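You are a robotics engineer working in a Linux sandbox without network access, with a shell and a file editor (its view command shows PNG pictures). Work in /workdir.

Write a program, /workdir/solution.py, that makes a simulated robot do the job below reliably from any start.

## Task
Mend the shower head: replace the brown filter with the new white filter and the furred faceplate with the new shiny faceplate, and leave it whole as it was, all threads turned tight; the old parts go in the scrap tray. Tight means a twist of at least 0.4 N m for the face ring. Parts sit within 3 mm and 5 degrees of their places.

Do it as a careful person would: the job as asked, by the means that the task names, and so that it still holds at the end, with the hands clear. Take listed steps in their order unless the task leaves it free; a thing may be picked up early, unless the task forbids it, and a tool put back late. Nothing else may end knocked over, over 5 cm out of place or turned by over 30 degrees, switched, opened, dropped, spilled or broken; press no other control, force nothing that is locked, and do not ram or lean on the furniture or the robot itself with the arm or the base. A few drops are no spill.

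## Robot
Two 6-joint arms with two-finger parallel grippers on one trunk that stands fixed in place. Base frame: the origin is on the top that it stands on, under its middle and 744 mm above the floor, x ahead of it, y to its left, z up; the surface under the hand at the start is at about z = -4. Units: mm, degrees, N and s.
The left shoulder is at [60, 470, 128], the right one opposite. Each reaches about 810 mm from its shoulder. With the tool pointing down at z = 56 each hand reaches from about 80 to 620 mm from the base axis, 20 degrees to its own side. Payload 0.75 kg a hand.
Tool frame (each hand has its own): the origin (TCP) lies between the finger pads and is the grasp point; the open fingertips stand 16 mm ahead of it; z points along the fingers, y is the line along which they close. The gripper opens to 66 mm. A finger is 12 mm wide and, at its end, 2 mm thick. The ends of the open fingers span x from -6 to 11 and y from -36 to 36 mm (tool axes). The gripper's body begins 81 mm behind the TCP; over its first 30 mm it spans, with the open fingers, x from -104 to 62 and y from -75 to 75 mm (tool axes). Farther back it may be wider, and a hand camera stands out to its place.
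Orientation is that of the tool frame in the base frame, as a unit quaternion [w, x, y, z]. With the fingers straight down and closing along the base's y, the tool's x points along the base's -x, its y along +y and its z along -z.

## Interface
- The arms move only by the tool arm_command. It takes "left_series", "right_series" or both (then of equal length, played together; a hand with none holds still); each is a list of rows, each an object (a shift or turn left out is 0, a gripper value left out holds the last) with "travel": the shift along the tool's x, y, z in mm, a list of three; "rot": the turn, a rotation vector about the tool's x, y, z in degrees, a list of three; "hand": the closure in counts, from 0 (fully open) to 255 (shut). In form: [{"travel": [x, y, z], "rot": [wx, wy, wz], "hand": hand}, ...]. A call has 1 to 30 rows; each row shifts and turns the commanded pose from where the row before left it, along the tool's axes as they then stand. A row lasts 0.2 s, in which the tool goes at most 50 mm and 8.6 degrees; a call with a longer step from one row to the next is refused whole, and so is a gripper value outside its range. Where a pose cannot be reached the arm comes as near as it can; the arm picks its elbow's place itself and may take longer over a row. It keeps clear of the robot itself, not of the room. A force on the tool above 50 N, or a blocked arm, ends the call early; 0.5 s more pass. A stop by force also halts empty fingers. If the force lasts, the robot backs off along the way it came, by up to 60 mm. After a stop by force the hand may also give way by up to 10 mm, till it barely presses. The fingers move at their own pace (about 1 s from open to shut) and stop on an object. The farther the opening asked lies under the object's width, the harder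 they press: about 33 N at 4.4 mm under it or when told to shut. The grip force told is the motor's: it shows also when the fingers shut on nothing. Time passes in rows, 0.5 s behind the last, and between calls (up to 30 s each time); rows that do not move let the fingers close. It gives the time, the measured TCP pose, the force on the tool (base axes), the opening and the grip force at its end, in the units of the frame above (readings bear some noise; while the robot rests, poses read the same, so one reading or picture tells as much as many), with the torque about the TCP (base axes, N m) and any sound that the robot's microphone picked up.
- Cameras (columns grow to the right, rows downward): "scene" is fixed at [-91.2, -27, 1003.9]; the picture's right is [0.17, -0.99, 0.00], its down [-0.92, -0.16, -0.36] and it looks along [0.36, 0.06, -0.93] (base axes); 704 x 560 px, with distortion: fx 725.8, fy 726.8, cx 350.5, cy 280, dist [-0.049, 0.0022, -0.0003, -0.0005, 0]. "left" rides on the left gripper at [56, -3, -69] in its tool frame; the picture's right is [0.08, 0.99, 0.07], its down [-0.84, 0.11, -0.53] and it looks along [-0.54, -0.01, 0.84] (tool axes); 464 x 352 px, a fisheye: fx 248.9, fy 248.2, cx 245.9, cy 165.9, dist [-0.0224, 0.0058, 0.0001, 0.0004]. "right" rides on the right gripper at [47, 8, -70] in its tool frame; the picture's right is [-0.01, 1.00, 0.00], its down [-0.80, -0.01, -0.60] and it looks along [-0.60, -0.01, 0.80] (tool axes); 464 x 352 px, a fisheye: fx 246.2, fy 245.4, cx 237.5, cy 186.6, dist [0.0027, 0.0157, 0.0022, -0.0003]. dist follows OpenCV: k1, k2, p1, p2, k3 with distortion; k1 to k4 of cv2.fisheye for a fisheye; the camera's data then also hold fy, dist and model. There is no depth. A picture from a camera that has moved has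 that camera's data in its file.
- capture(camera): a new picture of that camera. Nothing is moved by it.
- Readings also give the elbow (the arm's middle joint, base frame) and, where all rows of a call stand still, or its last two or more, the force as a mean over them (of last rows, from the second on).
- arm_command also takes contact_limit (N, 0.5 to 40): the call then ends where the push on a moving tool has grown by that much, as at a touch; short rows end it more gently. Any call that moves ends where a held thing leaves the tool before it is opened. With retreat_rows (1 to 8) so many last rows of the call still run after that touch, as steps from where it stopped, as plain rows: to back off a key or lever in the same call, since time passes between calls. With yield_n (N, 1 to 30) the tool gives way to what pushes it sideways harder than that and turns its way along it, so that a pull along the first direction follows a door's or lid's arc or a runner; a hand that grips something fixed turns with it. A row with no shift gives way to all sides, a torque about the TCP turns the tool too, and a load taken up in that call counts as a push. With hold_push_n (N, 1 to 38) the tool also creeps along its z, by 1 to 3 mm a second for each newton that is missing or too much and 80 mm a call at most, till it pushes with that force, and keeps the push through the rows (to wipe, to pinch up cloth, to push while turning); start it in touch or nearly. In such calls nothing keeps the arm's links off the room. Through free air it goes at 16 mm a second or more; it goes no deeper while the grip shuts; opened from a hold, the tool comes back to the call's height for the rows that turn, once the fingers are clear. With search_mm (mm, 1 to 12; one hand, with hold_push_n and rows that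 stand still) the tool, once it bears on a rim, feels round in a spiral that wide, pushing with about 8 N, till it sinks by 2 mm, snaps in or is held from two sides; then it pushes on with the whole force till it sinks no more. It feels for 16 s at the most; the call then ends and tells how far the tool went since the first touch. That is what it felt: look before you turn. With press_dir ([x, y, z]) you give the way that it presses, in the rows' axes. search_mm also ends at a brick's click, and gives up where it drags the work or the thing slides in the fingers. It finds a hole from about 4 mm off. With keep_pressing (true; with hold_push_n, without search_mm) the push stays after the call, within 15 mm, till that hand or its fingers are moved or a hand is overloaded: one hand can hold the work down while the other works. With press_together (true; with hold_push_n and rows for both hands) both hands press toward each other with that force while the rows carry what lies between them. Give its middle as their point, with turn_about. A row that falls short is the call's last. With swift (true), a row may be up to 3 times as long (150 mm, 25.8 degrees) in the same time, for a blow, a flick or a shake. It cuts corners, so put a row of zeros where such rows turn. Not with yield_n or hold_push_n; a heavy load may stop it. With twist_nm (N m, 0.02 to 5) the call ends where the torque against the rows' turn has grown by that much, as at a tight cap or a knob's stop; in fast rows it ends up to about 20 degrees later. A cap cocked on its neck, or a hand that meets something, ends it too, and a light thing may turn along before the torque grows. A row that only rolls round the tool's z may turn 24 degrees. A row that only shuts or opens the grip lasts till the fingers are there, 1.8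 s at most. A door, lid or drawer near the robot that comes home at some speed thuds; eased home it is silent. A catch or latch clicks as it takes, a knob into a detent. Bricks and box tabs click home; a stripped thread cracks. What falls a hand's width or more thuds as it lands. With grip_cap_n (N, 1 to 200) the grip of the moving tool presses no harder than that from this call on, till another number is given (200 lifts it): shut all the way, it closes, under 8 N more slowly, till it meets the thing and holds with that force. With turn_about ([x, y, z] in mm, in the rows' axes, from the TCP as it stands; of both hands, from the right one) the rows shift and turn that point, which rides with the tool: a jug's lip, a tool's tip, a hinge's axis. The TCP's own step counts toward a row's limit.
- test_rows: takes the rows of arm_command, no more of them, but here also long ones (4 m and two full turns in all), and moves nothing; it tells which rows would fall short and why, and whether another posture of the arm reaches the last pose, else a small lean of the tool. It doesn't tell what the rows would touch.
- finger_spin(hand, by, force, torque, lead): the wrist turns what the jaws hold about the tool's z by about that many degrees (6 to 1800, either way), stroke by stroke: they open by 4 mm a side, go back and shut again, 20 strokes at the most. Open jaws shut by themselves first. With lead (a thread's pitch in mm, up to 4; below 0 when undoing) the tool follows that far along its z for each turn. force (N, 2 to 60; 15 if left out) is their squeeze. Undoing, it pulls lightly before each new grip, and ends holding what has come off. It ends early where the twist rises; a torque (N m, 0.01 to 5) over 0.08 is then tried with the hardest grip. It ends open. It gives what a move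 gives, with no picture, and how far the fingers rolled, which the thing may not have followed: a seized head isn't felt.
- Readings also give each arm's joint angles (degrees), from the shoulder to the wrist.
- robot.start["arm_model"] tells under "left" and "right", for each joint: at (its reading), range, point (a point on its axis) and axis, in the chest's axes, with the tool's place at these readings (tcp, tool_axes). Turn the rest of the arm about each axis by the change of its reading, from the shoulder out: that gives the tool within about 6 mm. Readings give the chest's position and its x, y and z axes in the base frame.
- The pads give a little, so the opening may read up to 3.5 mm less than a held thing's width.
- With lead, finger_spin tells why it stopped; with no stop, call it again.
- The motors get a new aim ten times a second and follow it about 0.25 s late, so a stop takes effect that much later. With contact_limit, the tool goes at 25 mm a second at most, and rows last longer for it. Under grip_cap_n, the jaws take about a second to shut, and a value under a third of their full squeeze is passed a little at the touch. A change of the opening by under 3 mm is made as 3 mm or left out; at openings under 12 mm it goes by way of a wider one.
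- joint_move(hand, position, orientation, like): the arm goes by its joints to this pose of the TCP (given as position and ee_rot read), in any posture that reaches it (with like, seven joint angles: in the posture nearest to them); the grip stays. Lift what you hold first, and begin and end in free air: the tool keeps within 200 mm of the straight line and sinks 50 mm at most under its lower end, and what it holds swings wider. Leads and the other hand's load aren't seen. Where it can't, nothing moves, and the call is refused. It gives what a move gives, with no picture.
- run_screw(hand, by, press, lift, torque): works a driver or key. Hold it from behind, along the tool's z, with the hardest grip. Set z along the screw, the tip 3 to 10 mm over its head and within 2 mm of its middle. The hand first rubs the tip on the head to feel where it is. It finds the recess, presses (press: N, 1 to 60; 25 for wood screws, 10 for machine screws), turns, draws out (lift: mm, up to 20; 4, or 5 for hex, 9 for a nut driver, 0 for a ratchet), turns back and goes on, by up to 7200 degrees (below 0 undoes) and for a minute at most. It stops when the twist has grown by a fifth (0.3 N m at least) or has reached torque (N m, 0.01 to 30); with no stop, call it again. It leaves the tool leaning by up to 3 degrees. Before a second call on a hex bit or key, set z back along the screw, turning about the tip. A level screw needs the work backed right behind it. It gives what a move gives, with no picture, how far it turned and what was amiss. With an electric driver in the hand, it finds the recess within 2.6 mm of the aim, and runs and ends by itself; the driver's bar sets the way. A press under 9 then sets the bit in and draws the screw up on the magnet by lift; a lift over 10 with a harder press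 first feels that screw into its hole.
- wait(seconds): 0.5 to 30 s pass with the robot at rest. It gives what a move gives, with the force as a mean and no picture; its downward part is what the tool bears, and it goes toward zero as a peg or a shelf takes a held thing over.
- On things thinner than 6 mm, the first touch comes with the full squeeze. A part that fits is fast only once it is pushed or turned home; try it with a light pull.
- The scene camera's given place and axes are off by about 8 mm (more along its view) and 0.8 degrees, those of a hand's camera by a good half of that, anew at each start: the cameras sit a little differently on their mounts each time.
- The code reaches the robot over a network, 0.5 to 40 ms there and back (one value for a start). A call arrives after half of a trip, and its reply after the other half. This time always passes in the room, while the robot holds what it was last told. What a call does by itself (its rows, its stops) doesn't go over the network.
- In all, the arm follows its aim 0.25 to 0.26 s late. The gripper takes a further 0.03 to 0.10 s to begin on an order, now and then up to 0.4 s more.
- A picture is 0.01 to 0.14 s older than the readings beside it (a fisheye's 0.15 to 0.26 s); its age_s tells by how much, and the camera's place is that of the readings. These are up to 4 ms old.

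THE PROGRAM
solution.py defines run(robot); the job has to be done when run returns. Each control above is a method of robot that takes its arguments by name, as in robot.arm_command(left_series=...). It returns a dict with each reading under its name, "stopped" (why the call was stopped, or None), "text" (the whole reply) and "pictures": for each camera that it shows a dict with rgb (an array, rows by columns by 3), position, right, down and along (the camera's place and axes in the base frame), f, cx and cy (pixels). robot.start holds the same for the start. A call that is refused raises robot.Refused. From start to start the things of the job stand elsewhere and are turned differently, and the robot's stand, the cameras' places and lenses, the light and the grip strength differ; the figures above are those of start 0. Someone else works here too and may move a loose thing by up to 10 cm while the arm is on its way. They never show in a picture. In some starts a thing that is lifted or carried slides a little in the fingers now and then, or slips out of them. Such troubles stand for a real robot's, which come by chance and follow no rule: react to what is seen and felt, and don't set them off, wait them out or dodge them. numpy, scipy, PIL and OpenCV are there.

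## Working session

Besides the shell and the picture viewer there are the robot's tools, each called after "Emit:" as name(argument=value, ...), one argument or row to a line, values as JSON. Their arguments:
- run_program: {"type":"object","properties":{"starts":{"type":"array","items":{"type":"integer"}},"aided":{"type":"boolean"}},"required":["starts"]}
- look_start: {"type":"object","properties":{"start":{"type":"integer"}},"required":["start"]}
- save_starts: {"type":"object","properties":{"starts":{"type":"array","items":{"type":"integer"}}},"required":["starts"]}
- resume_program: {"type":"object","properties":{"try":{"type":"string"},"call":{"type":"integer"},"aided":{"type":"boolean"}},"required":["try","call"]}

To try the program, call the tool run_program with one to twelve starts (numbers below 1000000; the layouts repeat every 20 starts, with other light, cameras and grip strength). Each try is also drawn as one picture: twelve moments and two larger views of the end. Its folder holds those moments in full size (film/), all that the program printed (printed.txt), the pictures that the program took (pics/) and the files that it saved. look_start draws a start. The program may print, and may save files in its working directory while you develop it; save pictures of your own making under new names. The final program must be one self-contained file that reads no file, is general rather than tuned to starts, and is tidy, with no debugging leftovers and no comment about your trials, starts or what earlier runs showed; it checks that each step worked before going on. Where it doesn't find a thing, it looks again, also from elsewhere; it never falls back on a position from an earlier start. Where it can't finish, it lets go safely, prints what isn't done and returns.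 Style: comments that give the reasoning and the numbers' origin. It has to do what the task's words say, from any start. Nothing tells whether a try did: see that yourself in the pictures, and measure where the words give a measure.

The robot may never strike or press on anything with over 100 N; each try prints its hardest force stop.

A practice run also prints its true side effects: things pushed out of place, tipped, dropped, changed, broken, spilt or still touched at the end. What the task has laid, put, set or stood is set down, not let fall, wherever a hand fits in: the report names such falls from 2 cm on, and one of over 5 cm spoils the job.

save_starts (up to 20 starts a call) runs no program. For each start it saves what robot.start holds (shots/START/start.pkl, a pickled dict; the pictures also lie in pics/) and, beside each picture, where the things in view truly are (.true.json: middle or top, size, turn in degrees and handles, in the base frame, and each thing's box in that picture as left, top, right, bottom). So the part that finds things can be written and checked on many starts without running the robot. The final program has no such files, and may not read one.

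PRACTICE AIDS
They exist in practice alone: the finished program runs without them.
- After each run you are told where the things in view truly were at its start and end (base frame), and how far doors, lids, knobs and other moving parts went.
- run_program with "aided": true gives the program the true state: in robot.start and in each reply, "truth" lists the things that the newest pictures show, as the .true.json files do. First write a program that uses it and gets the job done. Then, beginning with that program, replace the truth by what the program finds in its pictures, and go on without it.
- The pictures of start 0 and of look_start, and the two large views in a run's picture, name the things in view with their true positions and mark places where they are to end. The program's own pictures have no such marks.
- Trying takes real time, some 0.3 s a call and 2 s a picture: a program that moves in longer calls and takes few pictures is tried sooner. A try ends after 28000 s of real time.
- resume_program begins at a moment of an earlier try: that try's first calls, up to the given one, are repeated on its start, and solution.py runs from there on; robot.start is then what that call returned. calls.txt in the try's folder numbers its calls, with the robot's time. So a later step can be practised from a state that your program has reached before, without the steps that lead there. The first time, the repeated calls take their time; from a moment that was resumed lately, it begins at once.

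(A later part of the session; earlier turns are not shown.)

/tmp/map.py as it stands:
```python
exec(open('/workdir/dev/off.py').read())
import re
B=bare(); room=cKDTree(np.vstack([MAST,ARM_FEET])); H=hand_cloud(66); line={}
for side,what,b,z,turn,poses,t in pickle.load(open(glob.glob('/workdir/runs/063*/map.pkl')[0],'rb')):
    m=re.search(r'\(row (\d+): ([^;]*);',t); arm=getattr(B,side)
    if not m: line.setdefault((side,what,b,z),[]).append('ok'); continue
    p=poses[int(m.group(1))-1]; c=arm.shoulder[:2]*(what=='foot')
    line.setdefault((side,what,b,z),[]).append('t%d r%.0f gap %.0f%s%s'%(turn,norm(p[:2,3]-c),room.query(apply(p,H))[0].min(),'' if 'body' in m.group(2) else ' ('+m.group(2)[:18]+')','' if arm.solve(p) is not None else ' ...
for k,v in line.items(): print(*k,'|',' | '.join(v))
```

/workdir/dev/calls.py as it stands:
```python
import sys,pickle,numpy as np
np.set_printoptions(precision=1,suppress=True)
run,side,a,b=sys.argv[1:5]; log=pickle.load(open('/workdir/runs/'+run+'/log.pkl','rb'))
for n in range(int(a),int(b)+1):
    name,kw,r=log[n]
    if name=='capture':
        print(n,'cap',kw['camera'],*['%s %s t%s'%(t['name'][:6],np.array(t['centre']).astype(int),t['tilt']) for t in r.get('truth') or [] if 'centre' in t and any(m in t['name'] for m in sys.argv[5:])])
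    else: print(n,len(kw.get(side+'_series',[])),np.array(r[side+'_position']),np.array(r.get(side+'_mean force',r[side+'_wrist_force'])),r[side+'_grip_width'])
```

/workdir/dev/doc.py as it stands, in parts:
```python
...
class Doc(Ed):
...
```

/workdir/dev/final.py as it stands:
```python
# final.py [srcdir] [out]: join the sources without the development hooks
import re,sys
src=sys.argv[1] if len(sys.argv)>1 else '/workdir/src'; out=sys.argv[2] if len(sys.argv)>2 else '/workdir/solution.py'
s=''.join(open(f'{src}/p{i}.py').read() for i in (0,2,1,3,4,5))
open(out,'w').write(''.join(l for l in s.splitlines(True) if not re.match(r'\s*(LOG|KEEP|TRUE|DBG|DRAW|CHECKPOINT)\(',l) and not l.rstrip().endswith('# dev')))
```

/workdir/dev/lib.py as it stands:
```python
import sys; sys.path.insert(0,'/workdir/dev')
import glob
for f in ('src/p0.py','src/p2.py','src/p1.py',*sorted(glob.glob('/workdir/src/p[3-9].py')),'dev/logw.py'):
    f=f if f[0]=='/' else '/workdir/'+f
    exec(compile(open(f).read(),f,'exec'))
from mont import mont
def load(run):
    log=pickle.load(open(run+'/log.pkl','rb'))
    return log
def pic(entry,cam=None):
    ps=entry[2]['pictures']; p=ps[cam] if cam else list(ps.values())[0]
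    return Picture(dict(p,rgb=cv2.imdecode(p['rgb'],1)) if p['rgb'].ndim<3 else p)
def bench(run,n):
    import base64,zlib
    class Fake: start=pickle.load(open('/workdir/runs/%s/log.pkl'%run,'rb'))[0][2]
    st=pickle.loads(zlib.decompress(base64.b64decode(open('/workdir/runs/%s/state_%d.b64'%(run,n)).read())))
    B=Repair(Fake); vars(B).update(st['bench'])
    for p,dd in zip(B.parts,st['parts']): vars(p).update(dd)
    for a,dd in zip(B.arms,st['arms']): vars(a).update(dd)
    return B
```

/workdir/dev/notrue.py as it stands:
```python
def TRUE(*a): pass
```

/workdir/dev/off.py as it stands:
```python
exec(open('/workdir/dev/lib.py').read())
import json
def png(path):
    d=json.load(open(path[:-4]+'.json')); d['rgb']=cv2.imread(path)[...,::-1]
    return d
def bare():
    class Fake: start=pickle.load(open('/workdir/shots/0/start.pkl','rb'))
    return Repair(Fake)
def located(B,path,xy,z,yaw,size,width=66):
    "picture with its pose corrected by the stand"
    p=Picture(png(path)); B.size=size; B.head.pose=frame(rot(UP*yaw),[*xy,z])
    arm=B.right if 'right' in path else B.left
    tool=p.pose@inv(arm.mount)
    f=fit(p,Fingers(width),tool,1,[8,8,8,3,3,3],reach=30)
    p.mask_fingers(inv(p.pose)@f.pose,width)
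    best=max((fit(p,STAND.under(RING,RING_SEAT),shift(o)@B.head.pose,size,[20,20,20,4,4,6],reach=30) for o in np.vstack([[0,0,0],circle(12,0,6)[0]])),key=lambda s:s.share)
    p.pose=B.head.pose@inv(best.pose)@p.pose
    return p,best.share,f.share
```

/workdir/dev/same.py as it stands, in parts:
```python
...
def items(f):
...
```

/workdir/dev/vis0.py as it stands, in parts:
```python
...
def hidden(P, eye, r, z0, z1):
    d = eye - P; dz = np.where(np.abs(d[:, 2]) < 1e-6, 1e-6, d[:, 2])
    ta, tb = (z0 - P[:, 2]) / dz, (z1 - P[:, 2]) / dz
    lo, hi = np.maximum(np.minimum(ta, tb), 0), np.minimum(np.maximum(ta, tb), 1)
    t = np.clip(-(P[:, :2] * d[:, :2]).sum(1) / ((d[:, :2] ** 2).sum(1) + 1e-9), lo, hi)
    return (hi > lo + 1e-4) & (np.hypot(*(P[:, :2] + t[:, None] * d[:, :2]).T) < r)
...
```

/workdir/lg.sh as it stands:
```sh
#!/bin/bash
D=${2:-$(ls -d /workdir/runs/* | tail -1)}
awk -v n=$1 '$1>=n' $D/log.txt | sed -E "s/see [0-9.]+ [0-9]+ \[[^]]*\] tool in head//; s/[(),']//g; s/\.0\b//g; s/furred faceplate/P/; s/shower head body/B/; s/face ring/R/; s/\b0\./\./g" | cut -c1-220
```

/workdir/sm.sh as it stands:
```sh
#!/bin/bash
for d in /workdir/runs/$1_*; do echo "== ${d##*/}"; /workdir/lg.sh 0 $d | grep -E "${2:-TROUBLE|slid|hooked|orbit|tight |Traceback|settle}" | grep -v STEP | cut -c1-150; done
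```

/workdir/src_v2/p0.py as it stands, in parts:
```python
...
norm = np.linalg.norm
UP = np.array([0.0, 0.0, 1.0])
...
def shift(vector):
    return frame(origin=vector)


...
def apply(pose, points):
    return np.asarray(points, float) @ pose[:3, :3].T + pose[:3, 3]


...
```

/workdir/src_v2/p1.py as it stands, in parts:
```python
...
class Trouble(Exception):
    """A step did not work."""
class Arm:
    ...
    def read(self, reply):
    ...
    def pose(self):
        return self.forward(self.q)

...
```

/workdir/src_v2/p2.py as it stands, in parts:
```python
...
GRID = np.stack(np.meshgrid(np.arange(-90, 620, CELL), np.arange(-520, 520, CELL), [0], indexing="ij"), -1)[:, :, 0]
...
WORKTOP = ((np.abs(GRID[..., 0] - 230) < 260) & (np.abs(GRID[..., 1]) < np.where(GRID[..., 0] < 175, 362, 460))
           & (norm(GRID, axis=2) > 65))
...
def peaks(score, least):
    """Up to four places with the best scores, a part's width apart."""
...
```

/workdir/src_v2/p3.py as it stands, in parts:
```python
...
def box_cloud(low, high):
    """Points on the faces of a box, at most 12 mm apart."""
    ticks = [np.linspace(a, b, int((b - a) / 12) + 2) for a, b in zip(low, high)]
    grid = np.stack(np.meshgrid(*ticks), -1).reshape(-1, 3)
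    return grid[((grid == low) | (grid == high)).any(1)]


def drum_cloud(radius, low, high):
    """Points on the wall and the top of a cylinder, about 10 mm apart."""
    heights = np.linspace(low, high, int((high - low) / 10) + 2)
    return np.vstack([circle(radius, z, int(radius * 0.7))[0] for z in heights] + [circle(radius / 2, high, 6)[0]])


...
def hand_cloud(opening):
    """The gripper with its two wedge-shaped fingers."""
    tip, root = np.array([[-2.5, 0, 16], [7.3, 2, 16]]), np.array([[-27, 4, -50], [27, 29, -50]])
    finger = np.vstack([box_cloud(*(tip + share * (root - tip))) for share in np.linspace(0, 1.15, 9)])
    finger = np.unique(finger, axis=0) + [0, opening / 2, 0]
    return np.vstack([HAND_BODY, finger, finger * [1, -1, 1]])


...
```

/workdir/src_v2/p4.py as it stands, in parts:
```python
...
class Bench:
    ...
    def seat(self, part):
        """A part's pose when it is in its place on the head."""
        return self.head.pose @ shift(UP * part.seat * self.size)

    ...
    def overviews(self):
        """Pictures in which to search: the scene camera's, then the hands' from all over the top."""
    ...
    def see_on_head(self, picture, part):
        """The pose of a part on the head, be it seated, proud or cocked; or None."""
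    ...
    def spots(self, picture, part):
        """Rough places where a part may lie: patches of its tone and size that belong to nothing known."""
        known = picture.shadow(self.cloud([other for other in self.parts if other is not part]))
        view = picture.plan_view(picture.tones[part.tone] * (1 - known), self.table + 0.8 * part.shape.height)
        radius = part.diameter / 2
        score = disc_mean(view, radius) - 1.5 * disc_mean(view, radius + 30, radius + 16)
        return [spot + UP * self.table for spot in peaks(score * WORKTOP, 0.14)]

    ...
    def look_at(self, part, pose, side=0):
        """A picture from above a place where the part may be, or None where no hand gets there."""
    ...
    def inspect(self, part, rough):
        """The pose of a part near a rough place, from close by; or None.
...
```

```bash
cd /workdir && cat > /tmp/e.py <<'EOF'
import sys; sys.path.insert(0,'dev')
from doc import Doc
with Doc('src/p3.py') as e:
    e.r('drum_cloud(85, 10, 70)','drum_cloud(103, 10, 130)')
    e.r("the camera's mast at the origin, and a foot under each shoulder.\n", "the camera's mast at the origin, and a foot under each shoulder. The\n# sizes take in the distance that the robot keeps from itself, as test_rows tells it.\n")
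with Doc('src/p1.py') as e:
    e.b('        reply = self.reply\n        self.command = self.told', '    def play', '''        orientation, angles = self.reply[self.side + "_ee_rot"], self.reply[self.side + "_joint angles"]
        # Right next to the robot's body that is refused, but a little higher it goes.
        for rise in (0, 10, 30, 60):
            with suppress(self.robot.Refused):
                self.command = shift(UP * rise) @ self.told
                self.read(self.robot.joint_move(hand=self.side, position=self.command[:3, 3].tolist(),
                                                orientation=orientation, like=angles))
                return
        raise Trouble(f"the {self.side} arm is stuck")

''')
with Doc('src/p0.py') as e:
    e.r('from itertools','from contextlib import suppress\nfrom itertools')
EOF
python3 /tmp/e.py; python3 /tmp/map.py | grep foot; cat > /tmp/t.py <<'EOF'
exec(open('/workdir/dev/off.py').read())
import os,re
res={}
for d in sorted(glob.glob('/workdir/runs/0[45]*')):
    if not os.path.exists(d+'/log.txt'): continue
    t=open(d+'/log.txt').read()
    if 'calib' not in t: continue
    run=d.split('/')[-1]; log=load(d); ns=sorted(int(f.split('state_')[1][:-4]) for f in glob.glob(d+'/state_*.b64'))
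    for n,name in re.findall(r'(\d+) candidate (\w+ \w+)',t):
        n=int(n)
        if log[n][0]!='capture' or log[n][1]['camera']!='scene': continue
        B=bench(run,max(k for k in ns if k<=n)); part=[p for p in B.parts if p.name==name][0]
        p=pic(log[n]); p.pose[:3,3]-=B.scene_error; _L['dbg']=[]
        sp=B.spots(p,part); tr=[x for x in log[n][2].get('truth') or [] if x['name']==name]
        if not tr: continue
        good=[v for s,v in zip(sp,_L['dbg']) if norm(s[:2]-tr[0]['centre'][:2])<45]; bad=[v for s,v in zip(sp,_L['dbg']) if norm(s[:2]-tr[0]['centre'][:2])>=45]
        r=res.setdefault((name,round(tr[0]['tilt']/90)),([],[])); r[0].append(max(good+[0])); r[1].append(max(bad+[0]))
for k,(g,b) in sorted(res.items()): print(k,'\n true',np.sort(g),'\n false',np.sort(b)[::-1][:14])
EOF
python3 /tmp/t.py
```

```text
left foot -45.0 20 | t0 r130 gap 3 | t90 r170 gap 4 | t155 r140 gap 3 | t-90 r170 gap 4
left foot -45.0 100 | t0 r110 gap 1 | t90 r140 gap 2 | t155 r110 gap 2 | t-90 r140 gap 2
left foot -45.0 170 | ok | ok | ok | ok
left foot -85.0 20 | t0 r130 gap 3 | t90 r160 gap 3 | t155 r150 gap 3 | t-90 r160 gap 3
left foot -85.0 100 | t0 r110 gap 1 | t90 r140 gap 2 | t155 r120 gap 2 | t-90 r140 gap 2
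left foot -85.0 170 | ok | ok | ok | ok
right foot 85.0 20 | t0 r130 gap 3 | t90 r160 gap 3 | t155 r150 gap 3 | t-90 r160 gap 3
right foot 85.0 100 | t0 r110 gap 1 | t90 r140 gap 2 | t155 r110 gap 2 | t-90 r140 gap 2
right foot 85.0 170 | ok | ok | ok | ok
('brown filter', 0) 
 true [0.92 0.94] 
 false [0.28 0.  ]
('brown filter', 1) 
 true [0.83 0.96 0.96 0.98 0.99] 
 false [0.17 0.   0.   0.   0.  ]
('face ring', 0) 
 true [0.75 0.75 0.75 0.75 0.84 0.84 0.88 0.89 0.91] 
 false [0.74 0.72 0.54 0.54 0.54 0.54 0.53 0.25 0.19]
('face ring', 2) 
 true [0.57 0.57] 
 false [0.2  0.19]
('furred faceplate', 0) 
 true [0.6  0.6  0.6  0.74 0.98] 
 false [0.2  0.18 0.18 0.18 0.18]
('furred faceplate', 2) 
 true [0.44] 
 false [0.16]
('shiny faceplate', 0) 
 true [0.54 0.55 0.65 0.66 0.68 0.73 0.73 0.75 0.82 0.89 0.9  0.93 0.93 0.94 0.94 0.94 0.94 0.94 0.95 0.95 0.95 0.96 0.97 0.97 0.97 0.98 0.98 0.98 0.99 0.99 0.99 0.99 0.99 0.99 0.99 0.99 1.   1.   1.   1.   1.   1.   1.  ] 
 false [0.55 0.5  0.49 0.43 0.43 0.42 0.42 0.4  0.37 0.33 0.32 0.32 0.32 0.31]
('white filter', 0) 
 true [0.85 0.88 0.89 0.9  0.9  0.91 0.91 0.91 0.91 0.91 0.91 0.92 0.92 0.92 0.92 0.92 0.92 0.93 0.93 0.94 0.94 0.94 0.95 0.96 0.96 0.97 0.97 0.97 0.98 0.98 0.98 0.99 0.99 0.99 0.99 1.   1.  ] 
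 false [0.29 0.24 0.18 0.17 0.17 0.17 0.17 0.15 0.   0.   0.   0.   0.   0.  ]
('white filter', 1) 
 true [0.41 0.45] 
 false [0 0]
```

```bash
cd /workdir && grep -n "suppress\|drum_cloud(103" src/*.py && cat > /tmp/e.py <<'EOF'
import sys; sys.path.insert(0,'dev')
from doc import Doc
with Doc('src/p4.py') as e:
    e.r('def spots(self, picture, part):','def spots(self, picture, part, least=FAINT):')
    e.r('peaks(score * WORKTOP, 0.14)','peaks(score * WORKTOP, least)')
    e.b('    def find(self, part)', '    def note_tray', '''    def search(self, part):
        """The pose of a part on the top. Faint signs of it are followed only when no view gives a plain one."""
        for least in (PLAIN, FAINT):
            for overview in self.overviews():
                for rough in self.spots(overview, part, least):
                    LOG('candidate', part.name, rough)
                    pose = self.inspect(part, rough)
                    if pose is not None:
                        return pose
        raise Trouble(f"the {part.name} is nowhere to be seen")

    def find(self, part):
        """Unless a part's pose is known, look for it: on the head, then all over the top."""
        if part.pose is None:
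            picture = self.look_at(part, self.seat(part))
            part.pose = picture and self.see_on_head(picture, part)
        if part.pose is None:
            part.pose = self.search(part)

''')
    e.b('            for spot in self.spots(picture, part)[:1]:', None, '            part.pose = self.search(part)\n')
with Doc('src/p2.py') as e:
    e.r('''           & (norm(GRID, axis=2) > 65))
''','''           & (norm(GRID, axis=2) > 65))
# How much of a part's area has its tone: when it is in plain view, and at the least when it is half hidden.
PLAIN, FAINT = 0.4, 0.14
''')
EOF
python3 /tmp/e.py && python3 dev/final.py && awk 'length>120' solution.py; python3 dev/names.py; python3 -c "import solution; print('ok')"; diff dev/solution_v2.py solution.py
```

```text
src/p0.py:13:from contextlib import suppress
src/p1.py:140:            with suppress(self.robot.Refused):
src/p3.py:39:                      for cloud in (box_cloud((-102, -102, 0), (102, 102, 10)), drum_cloud(103, 10, 130))])
ok
12a13
> from contextlib import suppress
493a495,496
> # How much of a part's area has its tone: when it is in plain view, and at the least when it is half hidden.
> PLAIN, FAINT = 0.4, 0.14
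701,705c704,712
<         reply = self.reply
<         self.command = self.told
<         self.read(self.robot.joint_move(hand=self.side, position=reply[self.side + "_position"],
<                                         orientation=reply[self.side + "_ee_rot"],
<                                         like=reply[self.side + "_joint angles"]))
---
>         orientation, angles = self.reply[self.side + "_ee_rot"], self.reply[self.side + "_joint angles"]
>         # Right next to the robot's body that is refused, but a little higher it goes.
>         for rise in (0, 10, 30, 60):
>             with suppress(self.robot.Refused):
>                 self.command = shift(UP * rise) @ self.told
>                 self.read(self.robot.joint_move(hand=self.side, position=self.command[:3, 3].tolist(),
>                                                 orientation=orientation, like=angles))
>                 return
>         raise Trouble(f"the {self.side} arm is stuck")
909c916,917
< # What stands on the top of the robot itself: the camera's mast at the origin, and a foot under each shoulder.
---
> # What stands on the top of the robot itself: the camera's mast at the origin, and a foot under each shoulder. The
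> # sizes take in the distance that the robot keeps from itself, as test_rows tells it.
913c921
<                       for cloud in (box_cloud((-102, -102, 0), (102, 102, 10)), drum_cloud(85, 10, 70))])
---
>                       for cloud in (box_cloud((-102, -102, 0), (102, 102, 10)), drum_cloud(103, 10, 130))])
1287c1295
<     def spots(self, picture, part):
---
>     def spots(self, picture, part, least=FAINT):
1293c1301
<         return [spot + UP * self.table for spot in peaks(score * WORKTOP, 0.14)]
---
>         return [spot + UP * self.table for spot in peaks(score * WORKTOP, least)]
1349a1358,1367
>     def search(self, part):
>         """The pose of a part on the top. Faint signs of it are followed only when no view gives a plain one."""
>         for least in (PLAIN, FAINT):
>             for overview in self.overviews():
>                 for rough in self.spots(overview, part, least):
>                     pose = self.inspect(part, rough)
>                     if pose is not None:
>                         return pose
>         raise Trouble(f"the {part.name} is nowhere to be seen")
> 
1355,1362c1373,1374
<         if part.pose is not None:
<             return
<         for overview in self.overviews():
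<             for rough in self.spots(overview, part):
<                 part.pose = self.inspect(part, rough)
<                 if part.pose is not None:
<                     return
<         raise Trouble(f"the {part.name} is nowhere to be seen")
---
>         if part.pose is None:
>             part.pose = self.search(part)
1423,1424c1435
<             for spot in self.spots(picture, part)[:1]:
<                 part.pose = shift(spot)
---
>             part.pose = self.search(part)
```

```bash
cd /workdir && cat > /tmp/map2.py <<'EOF'
exec(open('/workdir/dev/off.py').read())
import re
B=bare(); H=hand_cloud(66)
data=[d for d in pickle.load(open(glob.glob('/workdir/runs/063*/map.pkl')[0],'rb')) if d[1]=='foot' and d[0]=='left' and d[3]<150]
for R,top in ((85,70),(103,130),(90,150),(85,150),(80,150),(75,150),(85,120)):
    room=cKDTree(np.vstack([box_cloud((-102, -102, 0), (102, 102, 10)), drum_cloud(R, 10, top)])+[60,470,0]); out=[]
    for side,what,b,z,turn,poses,t in data:
        k=int(re.search(r'\(row (\d+)',t).group(1))-1
        mine=next((i for i in range(5,len(poses)) if room.query(apply(poses[i],H))[0].min()<=(8 if z<50 else 15)),99)
        out.append(10*(k-mine))
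    print(R,top,out)
EOF
python3 /tmp/map2.py
```

```text
85 70 [-10, 20, 0, 20, -20, -20, -10, -20, -10, -10, -20, -10, -20, -20, -20, -20]
103 130 [40, 20, 70, 20, 20, 30, 40, 30, 40, 20, 60, 20, 20, 30, 30, 30]
90 150 [20, 20, 60, 20, 10, 20, 30, 20, 20, 10, 50, 10, 10, 20, 20, 20]
85 150 [20, 20, 60, 20, 10, 20, 30, 20, 20, 0, 50, 0, 0, 20, 10, 20]
80 150 [20, 20, 50, 20, 0, 10, 20, 10, 10, 0, 40, 0, 0, 10, 10, 10]
75 150 [10, 20, 50, 20, -10, 10, 10, 10, 10, -10, 40, -10, -10, 10, 0, 10]
85 120 [20, 20, 60, 20, 0, 10, 10, 10, 20, 0, 50, 0, 0, 0, 0, 0]
```

```bash
cd /workdir && sed -i 's/drum_cloud(103, 10, 130)/drum_cloud(87, 10, 150)/' src/p3.py && python3 dev/final.py && awk 'length>120' solution.py; python3 dev/names.py; python3 -c "import solution; print('ok')"; grep -n "LOG\|KEEP\|TRUE\|STEPS\|DBG\|DRAW\|CHECKPOINT\|# dev" solution.py; ./mk.sh dev/notrue.py dev/e5.py
```

```text
ok
undefined STATE restore
undefined START Fake
```

Emit:
run_program(
  starts=[217,202],
  aided=true,
)

```text
start 217: the program ran to its end; ended at 888 s after 431 calls; force stops 0; side effects: none; picture: runs/064_start217/film.png
truly, at the start (base frame, mm): white filter middle [219.0, -38.0, 21.0], turned -130.0 degrees; shiny faceplate middle [221.0, -259.0, 5.0], turned 69.0 degrees; face ring middle [298.0, 6.0, 83.0], turned -79.0 degrees; furred faceplate middle [298.0, 6.0, 93.0], turned -79.0 degrees; scrap top [147.0, 144.0, 0.0], turned -92.0 degrees; shower head body middle [298.0, 6.0, 44.0], turned -79.0 degrees; leaflet middle [513.0, 190.0, 139.0], turned -82.0 degrees; scrap tray middle [147.0, 144.0, 9.0], turned -92.0 degrees
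truly, at the end (base frame, mm): shiny faceplate middle [297.0, 6.0, 93.0], turned 75.0 degrees; face ring middle [298.0, 6.0, 83.0], turned 158.0 degrees; brown filter middle [146.0, 108.0, 25.0], turned -80.0 degrees; furred faceplate middle [149.0, 179.0, 9.0], turned -86.0 degrees; leaflet middle [513.0, 190.0, 139.0], turned -82.0 degrees; scrap tray middle [147.0, 144.0, 9.0], turned -92.0 degrees; shower head body middle [298.0, 6.0, 44.0], turned -82.0 degrees
The white filter sits 1.5 mm from its place.
The face ring took a twist of 0.76 N m.
The shower head is mended.

start 202: the program ran to its end; ended at 964 s after 453 calls; force stops 0; side effects: none; picture: runs/064_start202/film.png
truly, at the start (base frame, mm): white filter middle [226.0, -263.0, 18.0], turned 164.0 degrees; shiny faceplate middle [170.0, -346.0, 2.0], turned 48.0 degrees; face ring middle [223.0, -14.0, 81.0], turned -87.0 degrees; furred faceplate middle [223.0, -14.0, 91.0], turned -87.0 degrees; scrap top [75.0, 242.0, -4.0], turned -102.0 degrees; leaflet middle [428.0, -42.0, 124.0], turned -99.0 degrees; shower head body middle [223.0, -14.0, 41.0], turned -87.0 degrees
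truly, at the end (base frame, mm): shiny faceplate middle [223.0, -14.0, 91.0], turned 64.0 degrees; face ring middle [223.0, -14.0, 81.0], turned 139.0 degrees; brown filter middle [67.0, 202.0, 22.0], turned -101.0 degrees; furred faceplate middle [82.0, 276.0, 6.0], turned -96.0 degrees; scrap top [75.0, 239.0, -4.0], turned -102.0 degrees; leaflet middle [415.0, 188.0, 124.0], turned -105.0 degrees; scrap tray middle [75.0, 239.0, 6.0], turned -102.0 degrees; shower head body middle [223.0, -14.0, 41.0], turned -90.0 degrees
The white filter sits 1.0 mm from its place.
The face ring took a twist of 0.74 N m.
The shower head is mended.
```

```bash
cd /workdir && python3 dev/final.py; ./sm.sh 064 "TROUBLE|candidate|recognised|plan|slid|hooked|tight "
```

```text
== 064_start202
61 candidate white filter [ 225. -267.5 -11.79]
64 recognised white filter [.81] 48 array[ 225. -266. 14.] 0
67 candidate shiny faceplate [ 170. -335. -11.79]
70 recognised shiny faceplate [1.] 74 array[ 167. -348. -2.] 0
123 plan P .00 left .00
149 pull plan 11.91
203 recognised white filter [. .12] 0 0
205 candidate white filter [ 225. -267.5 -11.79]
208 recognised white filter [.73 .5 .92] 36 array[ 227. -261. 18.] 21
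212 recognised white filter [.73 .56 1. ] 39 array[ 220. -261. 18.] 22
212 plan white filter 5.59 right .00
241 recognised white filter [. .] 0 0
243 candidate white filter [ 315. -407.5 -11.79]
246 recognised white filter [.74 .53 1. ] 38 array[ 321. -406. 20.] 22
250 recognised white filter [.79] 46 array[ 315. -405. 15.] 0
250 plan white filter .00 right .00
280 slid white filter True [-.23 -.64 -1.24] [. .]
285 recognised white filter [1.] 41 array[222. -17. 66.] 0
303 recognised white filter [.95] 39 array[223. -17. 66.] 0
305 recognised shiny faceplate [.2 .27] 0 0
307 candidate shiny faceplate [ 167.5 -335. -11.79]
310 recognised shiny faceplate [1.] 74 array[ 167. -348. -2.] 0
310 plan shiny faceplate 7.25 right 15.00
336 slid shiny faceplate True [ .17 -.16 .26] [.34 .26]
340 recognised shiny faceplate [1.] 74 array[223. -17. 88.] 0
343 recognised shiny faceplate [1.] 74 array[223. -17. 87.] 0
343 plan R .67 right .00
368 hooked [-.08 -.89 -9.44] [ .5 .38 -.25]
447 tight .15 [. .16 .57 .26 .28 .35 .33 .37 .44 .54 .61 .63 .63 .66 .74]
451 recognised R [.83] 40 array[222. -17. 76.] 1
== 064_start217
61 candidate white filter [230. -25. -5.12]
64 recognised white filter [.72 .6 .87 .85] 42 array[218. -39. 20.] 0
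69 candidate shiny faceplate [ 217.5 -260. -5.12]
72 recognised shiny faceplate [1.] 74 array[ 218. -261. 4.] 0
132 plan P .48 left .00
159 pull plan 20.54
214 recognised white filter [. .] 0 0
216 candidate white filter [230. -25. -5.12]
219 recognised white filter [.79] 46 array[218. -40. 20.] 0
219 plan white filter .00 right .00
257 slid white filter True [-.35 -.72 .47] [. .]
262 recognised white filter [.98] 40 array[297. 4. 71.] 0
283 recognised white filter [.95] 39 array[298. 3. 70.] 0
285 recognised shiny faceplate [.19 .27] 0 0
289 candidate shiny faceplate [ 217.5 -260. -5.12]
292 recognised shiny faceplate [1.] 74 array[ 218. -261. 4.] 0
292 plan shiny faceplate .00 right .00
323 slid shiny faceplate True [-.43 .34 -.04] [ .04 -1.21]
328 recognised shiny faceplate [1.] 74 array[297. 4. 92.] 1
332 recognised shiny faceplate [1.] 74 array[297. 3. 92.] 1
332 plan R .00 left .00
364 hooked [ .83 -1.71 -6.74] [-.11 -1.62 -1.02]
425 tight .14 [. .12 .42 .45 .48 .49 .6 .65 .76]
429 recognised R [.83] 45 array[298. 4. 82.] 1
```

View /workdir/runs/064_start202/film.png

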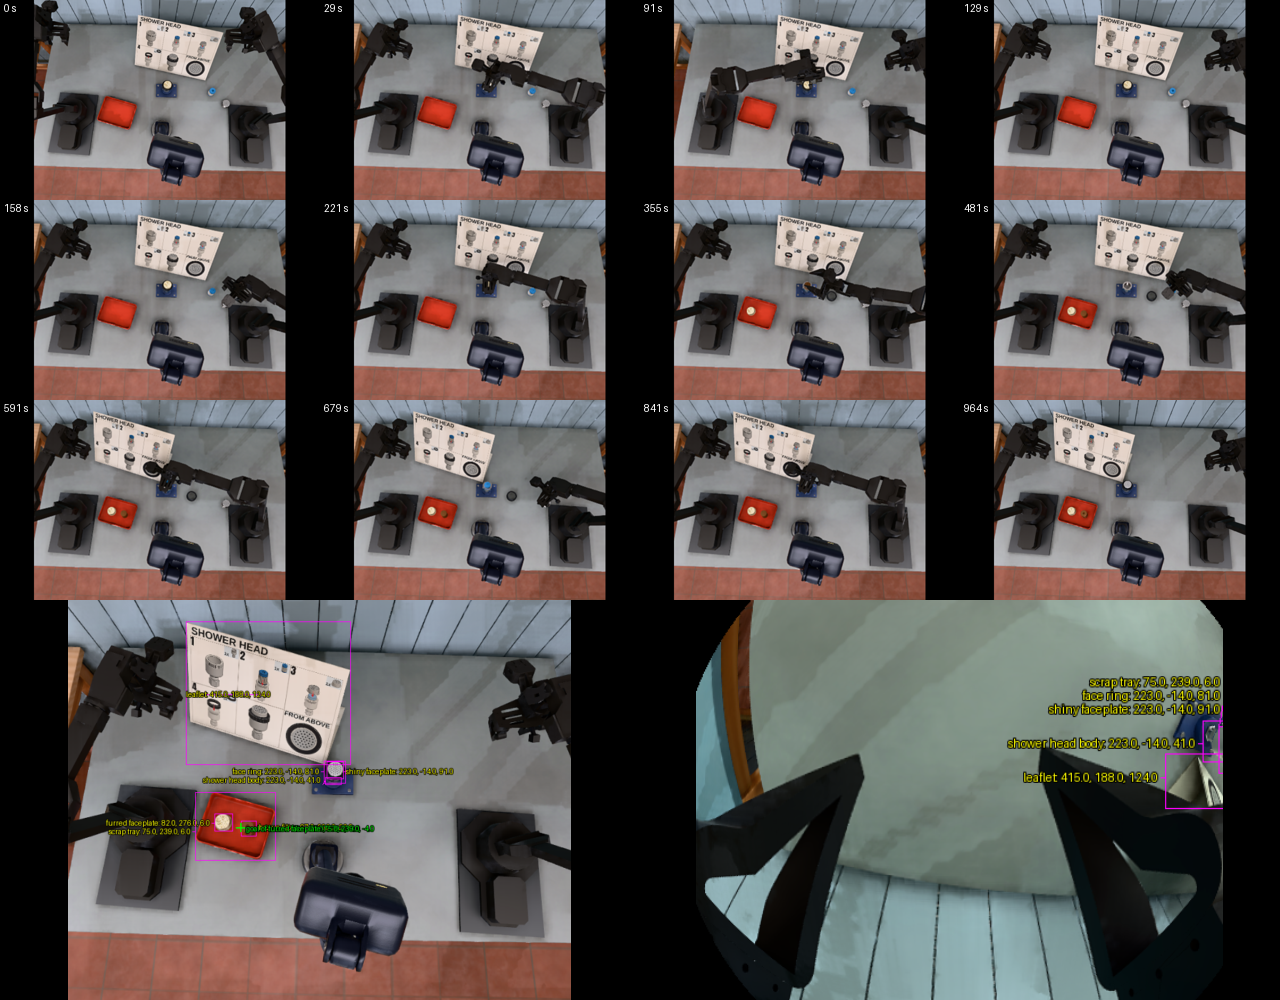

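```bash
cd /workdir && python3 dev/final.py; python3 dev/calls.py 064_start202 right 203 268 leaflet | cut -c1-120
```

```text
203 cap right leafle [428 -42 124] t0
204 22 [ 288.1 -393.   243.2] [5.4 2.4 3.4] 66.0
205 cap scene leafle [428 -42 124] t0
206 11 [ 211.9 -286.5  140.8] [1.2 0.1 2.9] 66.0
207 6 [ 214.8 -285.   107.7] [1.5 0.1 3.3] 66.0
208 cap right leafle [428 -42 124] t0
209 6 [ 213.1 -285.8  141.3] [-0.4 -0.3 -4.5] 66.0
210 22 [ 248.6 -264.5  142.2] [-4.5 -3.4 -2.8] 66.0
211 6 [ 249.2 -264.5  107.4] [0.6 1.1 3.1] 66.0
212 cap right leafle [428 -42 124] t0
213 5 [ 248.5 -263.9  107.3] [0.6 1.5 3. ] 50.1
214 6 [ 248.4 -263.4  142. ] [-0.3 -0.3 -4.2] 50.1
215 6 [ 221.2 -261.   142.2] [4.2 4.3 1.1] 50.1
216 cap right leafle [428 -42 124] t0
217 8 [ 220.9 -258.    97.8] [0.9 0.3 3.3] 50.1
218 cap right leafle [428 -42 124] t0
219 8 [ 221.4 -259.7   74. ] [0.1 0.5 2.9] 50.1
220 cap right leafle [428 -42 124] t0
221 8 [ 222.1 -260.8   52.6] [0.2 1.4 3.3] 50.1
222 8 [ 222.1 -261.2   51.1] [0.3 1.3 2.7] 31.8
223 6 [ 222.1 -261.2   51.1] [0.6 1.4 3.6] 31.2
224 15 [ 221.2 -261.2   97.2] [ 0.9 -0.5 -4.7] 31.2
225 9 [ 219.6 -260.8  184. ] [-0.2  0.2 -4.6] 31.2
226 28 [ 340.6 -394.4  184.5] [-4.9 -0.9 -2.3] 31.2
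227 cap right leafle [428 -42 124] t0
228 13 [ 345.8 -393.2   89.8] [-6.4 -1.9 -1.6] 31.2
229 cap right leafle [428 -42 124] t0
230 7 [ 347.5 -393.1   57.5] [1.2 0.7 2.6] 31.2
231 5 [ 347.1 -393.    52.4] [1.2 0.2 2.4] 31.2
232 5 [ 347.1 -393.    51.7] [ 3.9  1.2 13. ] 31.2
233 5 [ 346.8 -393.2   51.9] [-2.2 -0.7 -0.2] 31.2
234 5 [ 346.8 -393.3   51.9] [-1.7 -0.3 -0.5] 50.1
235 9 [ 346.  -393.9   80.2] [-0.6  0.5 -4.5] 50.1
236 cap right leafle [428 -42 124] t0
237 5 [ 346.  -393.9   80.2] [-0.5  0.1 -4.5] 66.0
238 8 [ 344.6 -394.2  140.2] [-0.7 -0.1 -4.2] 66.0
239 22 [222.4 -17.1 147.6] [ -2.9 -11.8  -1.6] 66.0
240 4 [222.4 -16.7 147.6] [ -3.5 -15.3  -2.6] 66.0
241 cap right leafle [306 216 153] t40
242 22 [ 288.2 -393.8  243.9] [5.1 2.6 3.2] 66.0
243 cap scene leafle [415 188 124] t0
244 8 [ 294.2 -414.4  141.1] [0.8 0.5 3.2] 66.0
245 6 [ 294.7 -414.7  108.9] [0.9 0.9 3.2] 66.0
246 cap right leafle [415 188 124] t0
247 6 [ 293.8 -414.3  142.5] [-0.2 -0.7 -4.3] 66.0
248 22 [ 335.8 -420.7  141.7] [-6.  -0.1 -2.3] 66.0
249 6 [ 336.1 -421.8  108.1] [1.  0.9 3. ] 66.0
250 cap right leafle [415 188 124] t0
251 5 [ 335.7 -422.2  106.9] [-0.6  0.6  1.7] 50.1
252 6 [ 335.7 -422.1  141.3] [-0.5 -0.2 -4.3] 50.1
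253 22 [ 315.3 -398.1  141.6] [6.  0.6 1.6] 50.1
254 cap right leafle [415 188 124] t0
255 9 [ 318.4 -401.    90.1] [0.6 0.9 3.3] 50.1
256 cap right leafle [415 188 124] t0
257 8 [ 317.6 -400.4   67.2] [ 1.4 -0.4  3.1] 50.1
258 cap right leafle [415 188 124] t0
259 7 [ 318.1 -401.3   51. ] [0.8 1.2 3. ] 50.1
260 8 [ 316.7 -401.7   49.8] [-1.   0.4  2.4] 31.8
261 6 [ 316.7 -401.7   49.8] [-2.3 -0.   2.7] 31.2
262 15 [ 317.8 -401.1   94.5] [-0.4  0.2 -4.8] 31.2
263 9 [ 315.9 -400.7  182.3] [-0.3  0.1 -4.3] 31.2
264 22 [218.1 -15.3 184.1] [ -3.7 -11.2  -4.3] 31.2
265 cap right leafle [415 188 124] t0
266 6 [218.5 -16.1 159.4] [2.1 4.8 2.5] 31.2
267 cap right leafle [415 188 124] t0
268 5 [219.4 -15.6 148.3] [0.8 1.7 2.8] 31.2
```

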